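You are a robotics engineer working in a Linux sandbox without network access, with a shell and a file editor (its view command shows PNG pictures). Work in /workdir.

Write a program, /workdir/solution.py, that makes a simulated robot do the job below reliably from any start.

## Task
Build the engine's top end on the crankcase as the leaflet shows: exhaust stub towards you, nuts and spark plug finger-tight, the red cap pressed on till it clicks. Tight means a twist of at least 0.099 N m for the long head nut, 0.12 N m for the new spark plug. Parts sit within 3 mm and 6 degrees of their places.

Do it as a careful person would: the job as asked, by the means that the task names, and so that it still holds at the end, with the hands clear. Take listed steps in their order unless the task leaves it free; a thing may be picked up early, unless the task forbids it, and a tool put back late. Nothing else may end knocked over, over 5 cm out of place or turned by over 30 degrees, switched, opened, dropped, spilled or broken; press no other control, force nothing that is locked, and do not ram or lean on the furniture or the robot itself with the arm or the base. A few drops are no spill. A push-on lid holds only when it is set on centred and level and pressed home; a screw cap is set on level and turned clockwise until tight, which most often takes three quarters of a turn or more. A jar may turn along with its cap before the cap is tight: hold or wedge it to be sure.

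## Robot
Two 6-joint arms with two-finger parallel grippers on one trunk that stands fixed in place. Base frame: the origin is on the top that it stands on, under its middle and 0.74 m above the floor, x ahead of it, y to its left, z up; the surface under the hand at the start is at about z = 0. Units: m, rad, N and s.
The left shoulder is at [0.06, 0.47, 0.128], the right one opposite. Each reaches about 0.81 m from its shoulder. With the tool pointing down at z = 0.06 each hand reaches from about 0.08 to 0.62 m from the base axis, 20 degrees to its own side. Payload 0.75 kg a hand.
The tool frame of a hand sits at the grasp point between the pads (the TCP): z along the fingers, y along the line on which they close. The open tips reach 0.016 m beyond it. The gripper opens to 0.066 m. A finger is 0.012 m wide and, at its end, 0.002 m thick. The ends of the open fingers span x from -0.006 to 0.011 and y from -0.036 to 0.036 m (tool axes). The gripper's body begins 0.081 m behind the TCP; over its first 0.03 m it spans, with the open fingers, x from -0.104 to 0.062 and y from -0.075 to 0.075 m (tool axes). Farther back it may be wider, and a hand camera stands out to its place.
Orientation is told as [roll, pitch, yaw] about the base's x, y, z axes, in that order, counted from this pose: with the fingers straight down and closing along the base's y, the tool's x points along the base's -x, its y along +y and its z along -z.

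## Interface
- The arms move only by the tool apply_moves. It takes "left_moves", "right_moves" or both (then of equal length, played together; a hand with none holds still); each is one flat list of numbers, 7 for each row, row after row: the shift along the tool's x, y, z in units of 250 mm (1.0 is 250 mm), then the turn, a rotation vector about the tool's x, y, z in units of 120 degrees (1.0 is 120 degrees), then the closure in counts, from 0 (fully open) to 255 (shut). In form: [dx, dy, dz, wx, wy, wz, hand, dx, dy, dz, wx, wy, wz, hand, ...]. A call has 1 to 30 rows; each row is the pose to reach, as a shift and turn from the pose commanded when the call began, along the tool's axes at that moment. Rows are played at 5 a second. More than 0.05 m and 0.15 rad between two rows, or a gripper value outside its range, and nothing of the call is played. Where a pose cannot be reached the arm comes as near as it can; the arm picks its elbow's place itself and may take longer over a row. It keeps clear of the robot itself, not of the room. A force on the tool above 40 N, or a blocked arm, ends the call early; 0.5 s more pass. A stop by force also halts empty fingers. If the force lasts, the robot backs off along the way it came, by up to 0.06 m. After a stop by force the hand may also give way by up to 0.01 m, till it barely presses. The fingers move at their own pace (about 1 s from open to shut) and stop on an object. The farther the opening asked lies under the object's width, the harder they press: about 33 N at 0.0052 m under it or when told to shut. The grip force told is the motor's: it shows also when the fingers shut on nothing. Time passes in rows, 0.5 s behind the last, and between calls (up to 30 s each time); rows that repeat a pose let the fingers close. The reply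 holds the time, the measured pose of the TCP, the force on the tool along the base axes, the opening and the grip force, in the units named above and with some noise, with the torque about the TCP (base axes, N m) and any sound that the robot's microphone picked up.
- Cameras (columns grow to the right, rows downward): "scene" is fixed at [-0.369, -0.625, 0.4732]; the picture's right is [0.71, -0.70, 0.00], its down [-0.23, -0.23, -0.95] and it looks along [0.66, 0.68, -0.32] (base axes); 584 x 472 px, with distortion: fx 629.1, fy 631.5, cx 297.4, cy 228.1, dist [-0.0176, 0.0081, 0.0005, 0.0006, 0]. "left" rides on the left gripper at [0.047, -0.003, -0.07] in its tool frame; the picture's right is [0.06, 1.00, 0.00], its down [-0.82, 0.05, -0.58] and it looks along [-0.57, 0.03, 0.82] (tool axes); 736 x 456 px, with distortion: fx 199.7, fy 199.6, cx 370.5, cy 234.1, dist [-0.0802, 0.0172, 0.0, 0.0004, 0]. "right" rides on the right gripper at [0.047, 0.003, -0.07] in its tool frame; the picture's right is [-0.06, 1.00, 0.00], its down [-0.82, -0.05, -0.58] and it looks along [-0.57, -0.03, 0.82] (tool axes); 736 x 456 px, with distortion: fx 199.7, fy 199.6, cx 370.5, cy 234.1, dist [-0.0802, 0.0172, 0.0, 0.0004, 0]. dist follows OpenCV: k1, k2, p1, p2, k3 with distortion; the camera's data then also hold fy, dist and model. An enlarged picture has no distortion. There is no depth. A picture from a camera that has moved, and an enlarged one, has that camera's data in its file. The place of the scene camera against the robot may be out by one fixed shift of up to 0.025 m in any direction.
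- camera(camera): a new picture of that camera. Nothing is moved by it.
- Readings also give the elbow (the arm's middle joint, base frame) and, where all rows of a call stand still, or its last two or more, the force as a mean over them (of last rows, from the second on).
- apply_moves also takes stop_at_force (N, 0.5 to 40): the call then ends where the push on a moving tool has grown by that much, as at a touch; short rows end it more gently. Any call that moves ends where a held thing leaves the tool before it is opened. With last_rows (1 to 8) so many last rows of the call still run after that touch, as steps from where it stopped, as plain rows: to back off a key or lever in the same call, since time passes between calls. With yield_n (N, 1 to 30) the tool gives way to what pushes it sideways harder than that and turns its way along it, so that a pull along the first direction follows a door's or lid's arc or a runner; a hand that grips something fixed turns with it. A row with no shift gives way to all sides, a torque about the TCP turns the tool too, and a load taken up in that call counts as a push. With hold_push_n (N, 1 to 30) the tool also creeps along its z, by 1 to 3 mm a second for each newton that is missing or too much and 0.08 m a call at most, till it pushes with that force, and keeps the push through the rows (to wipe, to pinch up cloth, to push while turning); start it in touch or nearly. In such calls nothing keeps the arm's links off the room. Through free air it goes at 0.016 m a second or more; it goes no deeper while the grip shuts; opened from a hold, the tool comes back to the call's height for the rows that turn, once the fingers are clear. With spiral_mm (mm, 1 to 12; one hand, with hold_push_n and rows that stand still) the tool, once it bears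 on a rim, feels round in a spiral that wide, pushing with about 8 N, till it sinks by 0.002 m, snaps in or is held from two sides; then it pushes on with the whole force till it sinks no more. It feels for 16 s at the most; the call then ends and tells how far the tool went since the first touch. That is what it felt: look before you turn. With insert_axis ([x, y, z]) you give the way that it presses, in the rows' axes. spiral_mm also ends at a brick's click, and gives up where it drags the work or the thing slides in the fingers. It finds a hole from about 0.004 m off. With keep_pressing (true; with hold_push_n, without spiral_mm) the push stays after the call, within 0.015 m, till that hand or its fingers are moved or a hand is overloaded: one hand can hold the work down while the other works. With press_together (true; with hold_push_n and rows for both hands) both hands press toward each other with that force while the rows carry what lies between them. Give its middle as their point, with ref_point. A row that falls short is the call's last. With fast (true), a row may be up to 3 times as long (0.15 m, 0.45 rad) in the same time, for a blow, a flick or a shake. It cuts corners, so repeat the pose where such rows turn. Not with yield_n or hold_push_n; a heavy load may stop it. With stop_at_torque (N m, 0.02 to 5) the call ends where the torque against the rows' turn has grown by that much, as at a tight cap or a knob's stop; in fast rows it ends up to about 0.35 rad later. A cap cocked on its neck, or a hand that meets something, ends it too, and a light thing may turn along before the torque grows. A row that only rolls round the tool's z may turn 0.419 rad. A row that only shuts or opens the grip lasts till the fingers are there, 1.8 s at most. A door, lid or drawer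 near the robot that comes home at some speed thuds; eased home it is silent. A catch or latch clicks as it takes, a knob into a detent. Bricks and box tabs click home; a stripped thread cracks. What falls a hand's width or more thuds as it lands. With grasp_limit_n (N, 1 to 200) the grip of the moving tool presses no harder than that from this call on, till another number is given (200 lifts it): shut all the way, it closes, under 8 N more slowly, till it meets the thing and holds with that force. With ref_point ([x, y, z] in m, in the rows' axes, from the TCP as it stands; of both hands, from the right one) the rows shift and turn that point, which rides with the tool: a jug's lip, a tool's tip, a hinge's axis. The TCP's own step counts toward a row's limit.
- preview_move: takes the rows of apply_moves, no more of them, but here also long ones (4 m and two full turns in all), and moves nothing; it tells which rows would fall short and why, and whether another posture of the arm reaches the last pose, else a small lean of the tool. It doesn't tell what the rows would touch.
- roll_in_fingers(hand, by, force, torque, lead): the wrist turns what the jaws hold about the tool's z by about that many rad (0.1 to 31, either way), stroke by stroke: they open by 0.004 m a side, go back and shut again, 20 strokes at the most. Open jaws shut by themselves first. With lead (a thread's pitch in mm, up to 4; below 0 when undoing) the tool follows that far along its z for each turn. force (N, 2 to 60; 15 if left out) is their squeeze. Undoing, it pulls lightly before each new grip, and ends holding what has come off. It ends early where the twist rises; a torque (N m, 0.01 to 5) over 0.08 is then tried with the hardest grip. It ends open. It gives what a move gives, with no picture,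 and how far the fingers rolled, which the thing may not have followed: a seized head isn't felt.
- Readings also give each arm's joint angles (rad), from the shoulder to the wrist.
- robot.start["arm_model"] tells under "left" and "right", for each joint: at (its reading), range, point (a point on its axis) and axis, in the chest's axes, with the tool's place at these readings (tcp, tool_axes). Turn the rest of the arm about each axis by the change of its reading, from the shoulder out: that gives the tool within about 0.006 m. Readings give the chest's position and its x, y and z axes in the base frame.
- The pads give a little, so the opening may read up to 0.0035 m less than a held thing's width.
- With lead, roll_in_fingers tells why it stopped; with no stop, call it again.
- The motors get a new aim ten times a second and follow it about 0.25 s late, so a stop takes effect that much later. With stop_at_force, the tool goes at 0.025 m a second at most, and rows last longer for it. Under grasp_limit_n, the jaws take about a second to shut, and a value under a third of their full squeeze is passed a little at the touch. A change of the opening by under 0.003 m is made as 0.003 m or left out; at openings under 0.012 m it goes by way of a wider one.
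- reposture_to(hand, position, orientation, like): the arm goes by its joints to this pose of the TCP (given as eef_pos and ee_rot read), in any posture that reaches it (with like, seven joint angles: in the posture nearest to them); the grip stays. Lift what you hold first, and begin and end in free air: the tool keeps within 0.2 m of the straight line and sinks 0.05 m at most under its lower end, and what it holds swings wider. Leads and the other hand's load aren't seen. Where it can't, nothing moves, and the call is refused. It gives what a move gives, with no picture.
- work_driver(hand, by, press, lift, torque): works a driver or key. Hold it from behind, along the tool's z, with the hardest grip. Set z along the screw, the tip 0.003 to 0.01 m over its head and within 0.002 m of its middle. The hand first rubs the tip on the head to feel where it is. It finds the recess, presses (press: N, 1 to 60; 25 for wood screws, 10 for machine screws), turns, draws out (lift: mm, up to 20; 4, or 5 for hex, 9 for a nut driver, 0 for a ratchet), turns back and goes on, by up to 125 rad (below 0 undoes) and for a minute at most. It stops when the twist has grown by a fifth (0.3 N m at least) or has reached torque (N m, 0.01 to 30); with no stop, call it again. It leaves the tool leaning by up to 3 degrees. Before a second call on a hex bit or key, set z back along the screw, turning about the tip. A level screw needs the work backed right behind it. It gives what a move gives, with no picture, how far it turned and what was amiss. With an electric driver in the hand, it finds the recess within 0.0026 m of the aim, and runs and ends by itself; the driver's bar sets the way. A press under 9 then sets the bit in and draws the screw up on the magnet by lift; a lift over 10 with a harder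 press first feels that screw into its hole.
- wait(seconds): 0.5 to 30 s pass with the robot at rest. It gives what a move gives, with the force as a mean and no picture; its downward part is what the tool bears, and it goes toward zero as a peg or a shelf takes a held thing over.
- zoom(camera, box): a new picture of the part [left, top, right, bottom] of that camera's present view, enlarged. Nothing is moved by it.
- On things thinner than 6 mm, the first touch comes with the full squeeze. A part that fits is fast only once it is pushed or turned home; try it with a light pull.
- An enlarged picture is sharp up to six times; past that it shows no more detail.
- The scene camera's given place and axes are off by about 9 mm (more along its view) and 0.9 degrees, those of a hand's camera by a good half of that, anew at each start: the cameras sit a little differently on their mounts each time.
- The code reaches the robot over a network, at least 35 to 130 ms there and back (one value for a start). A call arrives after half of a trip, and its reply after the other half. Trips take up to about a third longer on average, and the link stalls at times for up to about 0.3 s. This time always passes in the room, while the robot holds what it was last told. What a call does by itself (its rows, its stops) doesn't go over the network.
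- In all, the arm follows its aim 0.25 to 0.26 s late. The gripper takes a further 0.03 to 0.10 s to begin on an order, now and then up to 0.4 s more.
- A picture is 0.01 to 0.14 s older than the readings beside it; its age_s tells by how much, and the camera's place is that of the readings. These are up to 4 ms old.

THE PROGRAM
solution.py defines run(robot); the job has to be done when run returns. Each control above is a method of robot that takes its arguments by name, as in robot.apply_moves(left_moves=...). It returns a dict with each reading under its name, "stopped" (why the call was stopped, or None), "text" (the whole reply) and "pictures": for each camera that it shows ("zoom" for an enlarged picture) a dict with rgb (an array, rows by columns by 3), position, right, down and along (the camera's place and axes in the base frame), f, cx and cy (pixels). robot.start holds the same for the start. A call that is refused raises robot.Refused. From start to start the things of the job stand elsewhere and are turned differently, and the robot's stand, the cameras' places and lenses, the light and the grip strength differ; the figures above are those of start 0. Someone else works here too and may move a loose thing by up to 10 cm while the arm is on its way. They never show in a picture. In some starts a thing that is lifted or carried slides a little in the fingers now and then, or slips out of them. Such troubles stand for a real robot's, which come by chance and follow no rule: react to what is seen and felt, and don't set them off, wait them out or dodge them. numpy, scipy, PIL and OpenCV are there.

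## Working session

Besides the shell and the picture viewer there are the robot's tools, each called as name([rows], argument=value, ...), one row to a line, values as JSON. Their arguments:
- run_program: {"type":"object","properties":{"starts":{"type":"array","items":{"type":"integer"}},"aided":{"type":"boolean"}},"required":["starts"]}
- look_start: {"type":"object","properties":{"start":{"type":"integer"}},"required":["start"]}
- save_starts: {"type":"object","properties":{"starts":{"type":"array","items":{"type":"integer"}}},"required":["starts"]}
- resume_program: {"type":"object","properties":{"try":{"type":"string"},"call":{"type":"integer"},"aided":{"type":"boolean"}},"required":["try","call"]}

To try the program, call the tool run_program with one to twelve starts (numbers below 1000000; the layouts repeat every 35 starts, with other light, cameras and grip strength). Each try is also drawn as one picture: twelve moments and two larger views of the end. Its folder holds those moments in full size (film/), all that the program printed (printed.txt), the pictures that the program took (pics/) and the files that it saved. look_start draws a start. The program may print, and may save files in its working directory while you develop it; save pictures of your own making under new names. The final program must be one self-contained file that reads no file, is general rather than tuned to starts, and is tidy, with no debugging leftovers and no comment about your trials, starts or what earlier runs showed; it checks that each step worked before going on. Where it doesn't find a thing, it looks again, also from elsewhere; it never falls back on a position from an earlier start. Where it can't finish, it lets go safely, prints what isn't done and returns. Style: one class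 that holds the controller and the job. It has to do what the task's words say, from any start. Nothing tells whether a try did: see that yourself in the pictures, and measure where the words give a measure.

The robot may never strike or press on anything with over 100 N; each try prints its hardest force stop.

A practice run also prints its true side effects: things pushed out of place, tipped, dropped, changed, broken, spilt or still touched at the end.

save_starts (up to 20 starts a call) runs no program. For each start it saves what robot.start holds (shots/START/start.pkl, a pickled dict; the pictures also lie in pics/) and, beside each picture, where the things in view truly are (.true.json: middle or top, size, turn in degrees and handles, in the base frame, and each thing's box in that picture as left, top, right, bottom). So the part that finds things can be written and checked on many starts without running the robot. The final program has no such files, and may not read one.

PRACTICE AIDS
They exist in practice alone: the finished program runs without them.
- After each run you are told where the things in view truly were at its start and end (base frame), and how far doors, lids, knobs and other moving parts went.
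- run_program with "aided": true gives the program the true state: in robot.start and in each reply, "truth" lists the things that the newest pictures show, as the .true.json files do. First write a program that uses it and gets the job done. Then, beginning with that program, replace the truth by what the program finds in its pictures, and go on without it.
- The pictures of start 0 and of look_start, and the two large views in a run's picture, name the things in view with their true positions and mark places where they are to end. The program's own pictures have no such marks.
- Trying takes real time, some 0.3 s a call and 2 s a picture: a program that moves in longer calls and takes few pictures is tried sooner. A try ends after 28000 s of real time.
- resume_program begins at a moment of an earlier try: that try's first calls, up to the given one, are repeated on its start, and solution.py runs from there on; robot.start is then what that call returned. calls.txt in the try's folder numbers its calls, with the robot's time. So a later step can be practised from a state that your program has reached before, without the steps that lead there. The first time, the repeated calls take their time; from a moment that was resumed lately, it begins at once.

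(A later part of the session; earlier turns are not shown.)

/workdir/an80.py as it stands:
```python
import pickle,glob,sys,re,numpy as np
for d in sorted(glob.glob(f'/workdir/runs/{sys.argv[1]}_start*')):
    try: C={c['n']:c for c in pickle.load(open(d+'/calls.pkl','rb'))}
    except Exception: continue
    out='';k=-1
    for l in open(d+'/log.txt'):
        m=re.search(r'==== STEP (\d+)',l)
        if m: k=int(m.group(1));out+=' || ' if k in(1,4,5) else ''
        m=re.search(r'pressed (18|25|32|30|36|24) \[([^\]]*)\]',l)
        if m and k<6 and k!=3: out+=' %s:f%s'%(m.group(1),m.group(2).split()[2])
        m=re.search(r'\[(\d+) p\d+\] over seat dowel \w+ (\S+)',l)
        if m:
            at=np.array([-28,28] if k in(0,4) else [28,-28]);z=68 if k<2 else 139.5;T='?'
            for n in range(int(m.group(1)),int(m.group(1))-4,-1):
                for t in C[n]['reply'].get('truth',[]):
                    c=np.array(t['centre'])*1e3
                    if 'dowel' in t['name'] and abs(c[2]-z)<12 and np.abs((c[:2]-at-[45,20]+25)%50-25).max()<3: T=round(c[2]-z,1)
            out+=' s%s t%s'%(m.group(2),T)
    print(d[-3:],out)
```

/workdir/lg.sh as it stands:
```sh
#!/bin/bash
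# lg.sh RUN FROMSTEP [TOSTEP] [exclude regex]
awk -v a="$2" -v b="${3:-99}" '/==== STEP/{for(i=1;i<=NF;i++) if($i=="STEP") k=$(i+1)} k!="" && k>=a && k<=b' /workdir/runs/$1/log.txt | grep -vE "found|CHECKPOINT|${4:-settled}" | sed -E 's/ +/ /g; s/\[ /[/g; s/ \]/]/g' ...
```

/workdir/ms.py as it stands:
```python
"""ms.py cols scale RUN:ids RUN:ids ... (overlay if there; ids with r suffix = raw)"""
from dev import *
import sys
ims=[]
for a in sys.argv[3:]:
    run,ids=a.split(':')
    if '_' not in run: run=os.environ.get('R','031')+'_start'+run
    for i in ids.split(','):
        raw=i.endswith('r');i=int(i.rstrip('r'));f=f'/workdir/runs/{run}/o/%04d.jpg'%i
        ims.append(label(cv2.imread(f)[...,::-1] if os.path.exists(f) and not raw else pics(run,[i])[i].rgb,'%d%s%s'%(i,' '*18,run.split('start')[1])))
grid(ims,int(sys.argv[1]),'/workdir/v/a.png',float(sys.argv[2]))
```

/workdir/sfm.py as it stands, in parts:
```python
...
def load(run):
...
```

```bash
cd /workdir; python judge.py 035 | cut -c1-330; python an80.py 035; W=150 ./lg.sh 035_start179 6 7 "plan|settled|colour" | head -70
```

```text
177 L2 OK [0.24, 0.21, 0.23, 0.22, 0.41] ['t 2373.2 real 4266 cpu 171 rss 323'] 
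179 L4 ('BAD', []) [] ['t 1851.2 real 3580 cpu 326 rss 316'] 
      6@451/p125 head gasket slipped out of fingers | 7@480/p131 head slipped out of fingers | 7@614/p164 head does not go on | 7@741/p220 no loose head was found | 7@859/p274 no loose head was found | 7@977/p328 no loose head was found | 7@1095/p382 no loose head was found | 7@1213/p436 no loose head was found ...9
180 L5 OK [0.19, 0.22, 0.34, 0.26, 0.32] ['t 2209.0 real 4290 cpu 168 rss 319'] 
181 L6 OK [0.21, 0.24, 0.21, 0.25, 0.37] ['t 2484.1 real 4430 cpu 207 rss 345'] 
      16@1361/p307 plug is not in its place on engine 
184 L9 OK [0.24, 0.3, 0.27, 0.23, 0.27] ['t 2137.8 real 4136 cpu 151 rss 317'] 
186 L11 OK [0.21, 0.22, 0.24, 0.26, 0.25] ['t 2210.9 real 4161 cpu 195 rss 323'] 
      1@178/p67 dowel is no longer where it was 
187 L12 OK [0.2, 0.2, 0.29, 0.24, 0.36] ['t 2436.5 real 4771 cpu 194 rss 344'] 
      0@111/p51 dowel is no longer where it was | 6@544/p145 head gasket does not go on 
189 L14 OK [0.22, 0.2, 0.24, 0.21, 0.45] ['t 2386.3 real 4391 cpu 187 rss 320'] 
      13@796/p216 nut is no longer where it was 
192 L17 OK [0.22, 0.21, 0.26, 0.23, 0.23] ['t 2191.8 real 4041 cpu 176 rss 315'] 
      14@930/p231 a place is out of left arm's reach 
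193 L18 ('BAD', [(17, 'plug cap', 'none')]) [0.22, 0.21, 0.22, 0.26, 0.23] ['t 2108.0 real 3819 cpu 177 rss 323'] 
      0@110/p51 dowel is no longer where it was 
177  32:f-0.9 s-1.8 t0.0 ||  32:f-6.8 s1.0 t0.0 32:f-5.6 s0.7 t0.0 32:f0.4 s0.4 t0.0 ||  32:f-0.2 s0.5 t-0.5 ||  32:f-1.4 s-1.4 t0.5
179  32:f-7.6 s-0.8 t0.0 32:f-1.7 s-0.9 t0.0 ||  32:f1.6 s0.4 t0.0 ||  32:f-1.4 s-0.8 t0.5 ||  32:f-1.9 s0.2 t-0.5
180  32:f-0.5 s-0.7 t0.0 ||  32:f-1.4 s-0.3 t0.0 ||  32:f-0.7 s0.8 t-0.5 ||  32:f-0.2 s-0.2 t0.5
181  32:f-1. s-0.2 t1.0 ||  32:f-5.6 s-0.2 t0.0 32:f-6. s-0.3 t0.0 32:f-6.5 s1.1 t0.0 ||  32:f-0.2 s0.4 t0.5 ||  32:f-0.8 s0.4 t0.5
184  32:f-1. s0.4 t0.0 ||  32:f-6.8 s1.6 t2.0 32:f-6.7 s2.2 t1.0 32:f-0.2 s0.1 t0.0 ||  32:f-2.7 s-0.4 t-0.5 32:f11.4 s-1.1 t0.5 32:f10.9 s-0.5 t0.5 ||  32:f-1.3 s-0.2 t0.5
186  32:f-0.6 s1.6 t1.0 ||  32:f-5.7 s2.8 t1.0 32:f0.7 s1.2 t0.0 ||  32:f-0.5 s1.1 t0.5 ||  32:f0.7 s0.8 t-0.5
187  32:f-0.8 s-0.8 t0.0 ||  32:f-7.3 s0.4 t0.0 32:f-7.7 s0.2 t0.0 32:f-6.7 s0.9 t0.0 ||  32:f-2.2 s1.6 t-0.5 ||  32:f-1.4 s7.1 t-0.5 32:f-0.4 s0.8 t-0.5
189  32:f-7.8 s-1.2 t0.0 32:f-6.4 s-0.2 t0.0 32:f-6.4 s-0.7 t0.0 ||  32:f0.9 s0.5 t0.0 ||  32:f-1.5 s0.3 t0.5 ||  32:f-0.5 s-0.2 t0.5
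192  32:f-7.3 s0.2 t0.0 32:f-6.9 s0.0 t0.0 32:f-7.1 s0.4 t0.0 ||  32:f0.9 s0.2 t0.0 ||  32:f-1.6 s0.4 t-0.5 ||  32:f-1.7 s5.0 t-0.5 32:f-1.3 s6.2 t0.5 32:f-1.3 s5.9 t0.5
193  32:f-0.3 s1.1 t0.0 ||  32:f-4.2 s1.9 t0.0 32:f-6.4 s1.5 t0.0 32:f0.7 s1.2 t0.0 ||  32:f-1.9 s0.0 t-0.5 ||  32:f0.5 s1.2 t0.5
[386 p116] ==== STEP 6 head gasket
[386 p116] TRY head gasket t 574.0 real 947 cpu 75
[389 p117] examine head gasket [0.8, 0.8] True [0.4879 0.3938 0.0158]
[392 p118] look head gasket [0.84] [0. -0.7 0.2 0. 0. 2.9]
[394 p119] look head gasket [0.83] [-0.5 -0.3 -0.5 0. 0. -1.5]
[397 p120] look head gasket [0.82] [0. 0.2 -0.6 0. 0. -0.1]
[398 p120] closed 0.0158 [-0.4 0.2 0.5 -6.4 -2.7 0.4]
[401 p121] look head gasket [0.82, 0.79, 0.58, 0.48] [-0.2 0.4 -0.2 6.2 -4.2 -1.4]
[402 p122] studs 0.62 [0.9 -1.3 0.1 -0.6 0.2 -1.]
[406 p123] look head gasket [0.81, 0.78, 0.79, 0.44] [-0. 0. 0. 1.3 0.4 0.5]
[408 p123] lowered [-0.2 -0. -0.1] [7.8, -11.7, 3.8]
[411 p123] lowered [0.1 -0.6 3.9] [7.7, -12.0, 9.7]
[412 p123] lowered [0.3 -0.2 7.5] [-6.5, 8.7, 9.2]
[414 p124] look head gasket [0.55, 0.75, 0.38, 0.26] [-0.1 0. 2.9 -72.8 108.6 0.4]
[421 p124] lowered [-0.5 -0.4 4.9] [6.3, -12.7, 9.8]
[422 p124] lowered [-0.5 -0.3 8.3] [-1.9, 2.5, 11.7]
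[425 p124] lowered [-0.1 0.2 4.4] [8.0, -12.7, 9.6]
[426 p124] lowered [0.9 0.4 8.8] [-1.3, 3.1, 13.7]
[428 p125] look head gasket [0.58, 0.74, 0.34, 0.31] [0.2 0. 2.7 -76.6 105.7 7.4]
[432 p125] lowered [-0.4 -1.2 4.7] [5.6, -14.1, 8.3]
[433 p125] lowered [-0.8 -1.1 8.8] [-0.7, -1.4, 16.0]
[437 p125] lowered [-0.3 0.8 4.1] [5.7, -12.6, 9.4]
[438 p125] lowered [-0.2 0.7 8.8] [-3.8, 4.7, 12.7]
[448 p125] lowered [-0.5 0.3 6.1] [-5.1, -3.1, 15.1]
[449 p125] lowered [-0.1 0.6 7.6] [-3.8, -3.9, 21.9]
[450 p125] stopped left stopped in row 2 (left hand): the force on the tool passed its limit at 40 N (the readings are from after the stop); the comma
[451 p125] TROUBLE the head gasket slipped out of the fingers
[456 p125] TRY head gasket t 642.3 real 1178 cpu 78
[459 p126] studs 0.47 [-0.3 0.4 0. 0.4 0.2 -6.]
[460 p127] look head gasket [0.34, 0.33] [-0.1 0.5 -0. 0.9 -2. 2.9]
[460 p127] over seat head gasket True 1.0
[460 p127] ==== STEP 7 head
[460 p127] TRY head t 647.3 real 1186 cpu 78
[462 p128] examine head [0.68, 0.68] True [0.2489 0.2618 0.0157]
[465 p129] look head [0.6] [0.3 -0.1 -0.3 0. 0. 3.1]
[467 p130] look head [0.62] [-0.1 -0.3 -0.3 0. 0. -0.2]
[477 p131] look head [0.64] [0.1 0.5 -0.4 0. 0. -1.2]
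[478 p131] closed 0.0315 [-0.1 1.1 0.4 -5.1 -10.5 -4.1]
[479 p131] stopped left stopped in row 7 (left hand): the held thing left the tool; the commanded pose is now the measured one
[480 p131] TROUBLE the head slipped out of the fingers
[485 p131] TRY head t 673.5 real 1215 cpu 78
[535 p154] board 0.82 0.54 [0.284 -0.1168 0.]
[535 p154] head 0.5 0.49 [0.2523 0.2614 0.]
[535 p154] fallen [(0.45, 0.253, 0.261, 0.016, 1.0), (0.45, 0.253, 0.261, 0.016, 1.0), (0.31, 0.252, 0.252, 0.029, 0.06), (0.28, 0.252, 0.252, 0.035, 
[537 p155] examine head [0.68, 0.68] True [0.2532 0.2607 0.0159]
[541 p156] look head [0.63] [-1.1 -0.8 -1.1 0. 0. -1.]
[543 p157] look head [0.64] [0.5 0.1 0.2 0. 0. -0.1]
[546 p158] look head [0.64] [-0.1 0.1 -0.4 0. 0. 0.4]
[547 p158] closed 0.0315 [-0.6 0.2 -0.2 2. 2.9 -0.5]
[550 p159] look head [0.6, 0.56, 0.55, 0.42] [-0. 0.5 0.5 -1.9 -12.5 -3.4]
[551 p160] studs 0.43 [-0. -0.5 -0. 0. 0.1 0.7]
[556 p161] look head [0.58, 0.52, 0.57, 0.43] [0.1 0.1 0.1 3.4 -10.3 1.1]
[565 p161] lowered [0.3 0.4 9.4] [10.9, -12.7, 14.7]
[566 p161] lowered [1.2 2. 10.2] [1.4, 1.3, 21.1]
[568 p162] look head [0.6, 0.57, 0.57, 0.39] [0.2 -0.1 0.2 -13.4 -17.5 2.4]
[571 p162] lowered [0.8 -0.7 10.5] [10.2, -13.5, 16.5]
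[572 p162] lowered [1.1 1.5 9.4] [5.7, -7.1, 22.6]
[579 p162] lowered [1.2 0.7 9.9] [8.7, -14.1, 15.9]
[580 p162] lowered [1.7 1.1 12.1] [6.3, -6.4, 23.5]
[582 p163] look head [0.6, 0.56, 0.55, 0.37] [-0.1 -0.2 1.3 -17.3 -15.3 -24.2]
[586 p163] lowered [0.1 0.5 10.2] [8.9, -14.4, 17.2]
[587 p163] lowered [0.7 1.6 10.7] [6.5, -6.4, 22.0]
[594 p163] lowered [-0.4 -0.3 7.1] [10.9, -21.4, 7.6]
[595 p163] lowered [-0.2 -0.2 10.] [7.3, -14.2, 16.4]
[598 p163] lowered [0.1 -0.2 7.2] [9.8, -14.6, 13.8]
[599 p163] lowered [0.3 -0.1 10.2] [8.1, -13.3, 15.7]
[601 p164] look head [0.58, 0.58, 0.42, 0.26] [-0. -0. 2.8 -4.1 21.4 -13.8]
[603 p164] lowered [-0.2 0.4 9.9] [6.8, -13.0, 15.1]
[604 p164] lowered [0. 0.5 12.5] [6.8, -11.2, 18.0]
[609 p164] lowered [-0.5 0.2 9.3] [8.5, -13.3, 15.6]
```

```bash
cd /workdir && python - <<'E'
import pickle
for run,a,b in (('035_start179',406,460),('035_start187',495,546)):
    last=None
    for c in pickle.load(open(f'/workdir/runs/{run}/calls.pkl','rb')):
        if a<=c['n']<=b:
            T=[(t['centre'],t.get('tilt'),t.get('yaw'),t.get('foot_top_z')) for t in c['reply'].get('truth',[]) if 'copper' in t['name']]
            if T and T!=last: print(c['n'],T[0]);last=T
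E
W=150 ./lg.sh 035_start187 6 6 "settled|colour" | head -48; R=035 python ms.py 3 0.6 179:123,124,125,127,126r,160
```

```text
406 ([0.296, 0.07, 0.177], 1, -180.0, [0.176, 0.179])
407 ([0.296, 0.069, 0.177], 0, -180.0, [0.176, 0.178])
408 ([0.296, 0.069, 0.167], 0, -180.0, [0.166, 0.168])
409 ([0.297, 0.069, 0.154], 0, -180.0, [0.154, 0.155])
410 ([0.295, 0.069, 0.151], 0, -180.0, [0.15, 0.152])
411 ([0.296, 0.069, 0.148], 8, 180.0, [0.14, 0.156])
412 ([0.296, 0.069, 0.147], 8, 180.0, [0.139, 0.155])
413 ([0.296, 0.069, 0.155], 8, 180.0, [0.148, 0.163])
415 ([0.295, 0.07, 0.15], 1, -180.0, [0.148, 0.151])
416 ([0.295, 0.07, 0.149], 1, -180.0, [0.148, 0.15])
417 ([0.294, 0.069, 0.15], 1, -180.0, [0.149, 0.152])
418 ([0.296, 0.07, 0.151], 1, -180.0, [0.149, 0.152])
420 ([0.295, 0.069, 0.151], 1, -180.0, [0.149, 0.152])
421 ([0.295, 0.069, 0.148], 8, 180.0, [0.14, 0.156])
422 ([0.296, 0.069, 0.148], 8, 180.0, [0.139, 0.156])
423 ([0.297, 0.068, 0.156], 8, -180.0, [0.148, 0.163])
424 ([0.297, 0.068, 0.152], 8, 180.0, [0.144, 0.16])
425 ([0.297, 0.068, 0.148], 8, 180.0, [0.14, 0.156])
426 ([0.297, 0.068, 0.148], 8, -180.0, [0.139, 0.156])
427 ([0.297, 0.07, 0.157], 8, 180.0, [0.149, 0.165])
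429 ([0.297, 0.068, 0.151], 1, 180.0, [0.149, 0.153])
430 ([0.297, 0.07, 0.149], 1, 180.0, [0.148, 0.151])
431 ([0.297, 0.07, 0.15], 1, -180.0, [0.148, 0.151])
432 ([0.297, 0.069, 0.147], 7, 180.0, [0.14, 0.155])
433 ([0.297, 0.069, 0.147], 8, 180.0, [0.139, 0.155])
434 ([0.295, 0.069, 0.155], 7, -180.0, [0.147, 0.162])
435 ([0.294, 0.068, 0.154], 8, -180.0, [0.146, 0.162])
436 ([0.295, 0.068, 0.153], 8, -180.0, [0.145, 0.161])
437 ([0.295, 0.069, 0.148], 8, -180.0, [0.139, 0.156])
439 ([0.297, 0.068, 0.156], 8, -180.0, [0.148, 0.164])
440 ([0.297, 0.068, 0.153], 8, -180.0, [0.144, 0.161])
441 ([0.297, 0.068, 0.153], 9, -180.0, [0.144, 0.161])
444 ([0.297, 0.068, 0.153], 8, -180.0, [0.145, 0.162])
445 ([0.297, 0.068, 0.154], 8, -180.0, [0.145, 0.162])
446 ([0.297, 0.068, 0.153], 8, -180.0, [0.145, 0.162])
447 ([0.297, 0.068, 0.153], 9, 180.0, [0.143, 0.162])
448 ([0.297, 0.069, 0.152], 12, 179.0, [0.141, 0.162])
449 ([0.297, 0.069, 0.151], 13, 179.0, [0.139, 0.163])
450 ([0.296, 0.079, 0.177], 47, -179.0, [0.148, 0.206])
451 ([0.295, 0.079, 0.177], 47, -179.0, [0.148, 0.206])
453 ([0.295, 0.075, 0.158], 28, -180.0, [0.14, 0.177])
495 ([0.244, -0.031, 0.147], 8, 0.0, [0.139, 0.155])
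496 ([0.244, -0.029, 0.156], 7, 0.0, [0.148, 0.163])
498 ([0.244, -0.028, 0.15], 6, 0.0, [0.144, 0.156])
499 ([0.245, -0.028, 0.15], 6, 0.0, [0.144, 0.156])
500 ([0.246, -0.028, 0.147], 6, 0.0, [0.141, 0.154])
501 ([0.246, -0.028, 0.148], 7, 0.0, [0.14, 0.155])
502 ([0.243, -0.029, 0.154], 6, 0.0, [0.147, 0.16])
503 ([0.243, -0.03, 0.151], 6, 0.0, [0.145, 0.158])
504 ([0.243, -0.029, 0.15], 6, 0.0, [0.144, 0.157])
505 ([0.243, -0.029, 0.151], 6, 0.0, [0.145, 0.158])
506 ([0.243, -0.03, 0.151], 6, 0.0, [0.145, 0.158])
507 ([0.243, -0.029, 0.151], 6, 0.0, [0.145, 0.158])
509 ([0.243, -0.029, 0.151], 6, 0.0, [0.145, 0.157])
510 ([0.243, -0.029, 0.151], 6, 0.0, [0.145, 0.158])
511 ([0.243, -0.03, 0.148], 8, 0.0, [0.139, 0.157])
512 ([0.243, -0.03, 0.148], 9, 0.0, [0.139, 0.157])
513 ([0.243, -0.03, 0.155], 9, 0.0, [0.146, 0.163])
514 ([0.244, -0.03, 0.152], 9, 0.0, [0.143, 0.16])
515 ([0.245, -0.03, 0.152], 8, 0.0, [0.143, 0.16])
516 ([0.245, -0.03, 0.148], 8, 0.0, [0.14, 0.157])
517 ([0.245, -0.031, 0.148], 8, 0.0, [0.14, 0.157])
518 ([0.243, -0.028, 0.154], 8, 0.0, [0.146, 0.162])
520 ([0.243, -0.028, 0.152], 6, 0.0, [0.146, 0.158])
521 ([0.243, -0.028, 0.151], 6, 0.0, [0.145, 0.157])
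523 ([0.243, -0.028, 0.151], 5, 0.0, [0.146, 0.157])
526 ([0.243, -0.028, 0.151], 6, 0.0, [0.146, 0.157])
527 ([0.243, -0.028, 0.148], 7, 0.0, [0.141, 0.155])
528 ([0.243, -0.028, 0.148], 8, 0.0, [0.14, 0.156])
529 ([0.243, -0.028, 0.153], 6, 0.0, [0.147, 0.16])
530 ([0.243, -0.03, 0.149], 7, 0.0, [0.142, 0.157])
531 ([0.243, -0.03, 0.151], 7, 0.0, [0.144, 0.157])
532 ([0.243, -0.031, 0.151], 7, 0.0, [0.144, 0.158])
533 ([0.243, -0.032, 0.148], 9, 0.0, [0.14, 0.157])
534 ([0.243, -0.031, 0.148], 9, 0.0, [0.14, 0.157])
535 ([0.244, -0.028, 0.154], 8, 0.0, [0.146, 0.163])
536 ([0.247, -0.028, 0.153], 8, 0.0, [0.145, 0.161])
537 ([0.244, -0.029, 0.149], 9, 0.0, [0.141, 0.158])
538 ([0.245, -0.028, 0.15], 8, 0.0, [0.142, 0.159])
539 ([0.246, -0.028, 0.151], 8, 0.0, [0.142, 0.159])
540 ([0.246, -0.028, 0.154], 8, 0.0, [0.145, 0.162])
541 ([0.246, -0.028, 0.151], 8, 0.0, [0.142, 0.159])
542 ([0.247, -0.028, 0.15], 8, 0.0, [0.142, 0.158])
543 ([0.247, -0.028, 0.148], 8, 0.0, [0.14, 0.157])
544 ([0.247, -0.028, 0.148], 9, 0.0, [0.14, 0.157])
545 ([0.246, -0.028, 0.149], 9, 0.0, [0.14, 0.157])
546 ([0.245, -0.026, 0.195], 9, 0.0, [0.186, 0.204])
[448 p135] ==== STEP 6 head gasket
[448 p135] TRY head gasket t 665.6 real 1201 cpu 94
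[451 p136] examine head gasket [0.84, 0.84] True [0.3964 0.299 0.0158]
[451 p136] plan head gasket left 3.52 320 [-0.43 0.31 1.85 0.03 0.97 -2.33] [-1.21 0.53 1.04 0.03 1.56 1.9]
[454 p137] look head gasket [0.85] [-0.8 -1.6 0.7 0. 0. 1.]
[456 p138] look head gasket [0.85] [0.3 0.9 -0.9 0. 0. -0.3]
[464 p139] look head gasket [0.85] [0.5 -0.6 0.2 0. 0. -0.1]
[465 p139] closed 0.0156 [1. -0.4 -0.3 3.5 3.8 1.6]
[469 p140] look head gasket [0.84, 0.8, 0.81, 0.5] [0.1 -0.4 -0.1 0.4 3.7 6.2]
[470 p141] studs 0.63 [-1.5 -0.5 -1. -1.2 0.2 -2.2]
[474 p142] look head gasket [0.84, 0.8, 0.6, 0.48] [0. 0. 0. 0. 0.4 0.4]
[475 p142] lowered [0.5 0.4 1.2] [9.2, -24.7, 4.7]
[480 p142] lowered [-0.3 -1. 4.3] [6.8, -17.1, 10.3]
[481 p142] lowered [0.3 -1.4 9.] [4.5, -15.6, 14.1]
[483 p143] look head gasket [0.61, 0.71, 0.54, 0.36] [0.2 0.1 2.6 -60.8 89.3 4.4]
[487 p143] lowered [-0.1 -1.3 6.] [6.2, -19.0, 11.4]
[488 p143] lowered [-0.3 -1.6 10.2] [4.6, -16.5, 13.0]
[494 p143] lowered [0.3 -0.3 4.4] [5.4, -16.6, 11.9]
[495 p143] lowered [0.5 -0.5 9.1] [3.8, -15.8, 12.8]
[497 p144] look head gasket [0.67, 0.65, 0.53, 0.41] [0.3 -0.1 1.4 -17.6 22. 3.9]
[500 p144] lowered [0.8 -0.4 5.7] [4.9, -16.8, 12.1]
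[501 p144] lowered [0.7 -0.5 10.4] [4.8, -14.5, 13.6]
[511 p144] lowered [0.7 -0.2 5.6] [6.1, -16.8, 11.9]
[512 p144] lowered [0.7 -0.4 11.] [5.9, -16.3, 14.2]
[516 p144] lowered [-0.7 -0.7 6.2] [4.8, -16.7, 11.2]
[517 p144] lowered [-0.3 -0.5 10.2] [-0.2, -2.0, 13.4]
[519 p145] look head gasket [0.62, 0.6, 0.51, 0.41] [0.1 -0.1 0.8 -29.4 33.7 3.]
[527 p145] lowered [0.1 -0.6 5.5] [4.5, -20.8, 12.4]
[528 p145] lowered [0.1 -0.8 11.1] [3.7, -18.3, 14.6]
[533 p145] lowered [-0. -0.7 6.8] [6.8, -19.9, 11.5]
[534 p145] lowered [0.8 -0.2 11.2] [-2.1, 11.1, 6.8]
[543 p145] lowered [0.4 -0. 6.2] [5.3, -17.9, 11.4]
[544 p145] lowered [-0.1 -0. 9.9] [5.7, -16.1, 14.1]
[544 p145] TROUBLE the head gasket does not go on
[551 p146] look head gasket [0.76, 0.75, 0.49, 0.45] [0.2 0.1 1.5 64.7 93. 5.8]
[555 p146] pressed 1.5 [0.6 -0.1 0.] [-1.8, 0.9, 6.9] 
[558 p146] TRY head gasket t 792.7 real 1590 cpu 100
[561 p147] examine head gasket [0.81, 0.81] True [0.3963 0.2999 0.0151]
[561 p147] plan head gasket left 3.91 324 [-0.54 0.19 2.03 0.03 0.91 -2.43] [-1.2 0.54 1.02 0.03 1.56 -1.23]
[564 p148] look head gasket [0.84] [1. -0.8 1.6 0. 0. 6.4]
[566 p149] look head gasket [0.84] [-0. -0.3 -0.5 0. 0. -3.5]
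[570 p150] look head gasket [0.84] [-0.4 -0.1 -0.4 0. 0. 1.8]
[571 p150] closed 0.0156 [-0.5 0.3 1. -4. -4.5 -3.4]
[574 p151] look head gasket [0.82, 0.59, 0.8, 0.4] [0.3 0.4 -0.1 4.2 -1.5 5.3]
[575 p152] studs 0.66 [0.5 -0.7 0.4 0.2 0.1 0.8]
[579 p153] look head gasket [0.82, 0.79, 0.79, 0.49] [0. 0. -0. -0.1 -0.2 0.5]
[582 p153] lowered [1. 0.7 -2.] [6.6, -15.1, 6.0]
[586 p153] lowered [0.5 0.4 0.7] [3.4, -12.2, 4.3]
```

View /workdir/v/a.png

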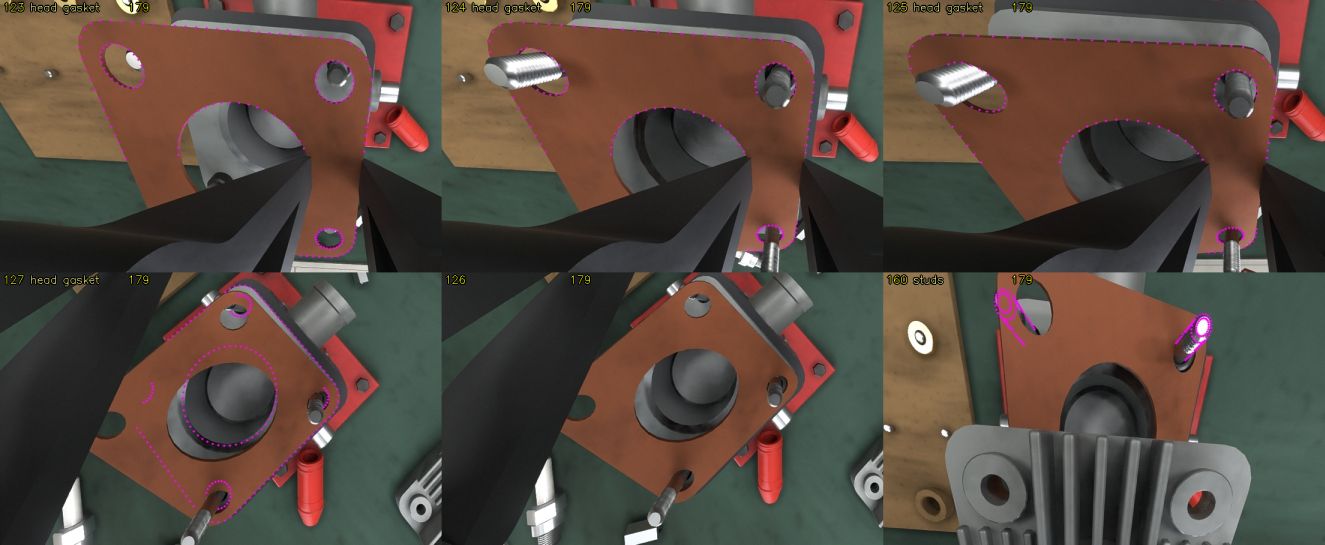

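```bash
cd /workdir && ls && wc -l src/*.py && cat build.sh
```

```text
__pycache__
agg.py
an1.py
an10.py
an11.py
an12.py
an13.py
an14.py
an15.py
an16.py
an17.py
an18.py
an19.py
an2.py
an20.py
an21.py
an22.py
an23.py
an24.py
an25.py
an26.py
an27.py
an28.py
an29.py
an3.py
an30.py
an31.py
an32.py
an33.py
an34.py
an35.py
an36.py
an37.py
an38.py
an4.py
an40.py
an41.py
an42.py
an43.py
an44.py
an45.py
an46.py
an47.py
an48.py
an49.py
an5.py
an50.py
an51.py
an52.py
an53.py
an54.py
an55.py
an56.py
an57.py
an58.py
an59.py
an6.py
an60.py
an61.py
an62.py
an63.py
an64.py
an65.py
an66.py
an7.py
an70.py
an71.py
an72.py
an73.py
an74.py
an75.py
an76.py
an77.py
an78.py
an79.py
an8.py
an80.py
an9.py
ba.py
backup
build.sh
cal.py
core.py
dev.py
dlib.py
drop.py
e1.py
e10.py
e11.py
e12.py
e13.py
e2.py
e3.py
e4.py
e5.py
e6.py
e7.py
e8.py
e9.py
ed.py
fin.py
full.py
judge.py
lay.py
lg.sh
mont.py
ms.py
off.py
pics
res.py
runs
sfm.py
sh.py
shots
solution.py
src
start0
t0.py
tr.py
v
   158 src/a_head.py
   247 src/b_shapes.py
   163 src/c_arm.py
   150 src/d_calib.py
    81 src/e_sight.py
   507 src/f_chart.py
   227 src/g_move.py
   332 src/h_hand.py
   385 src/i_job.py
  2250 total
#!/bin/bash
cd /workdir; cat src/*.py > core.py
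```

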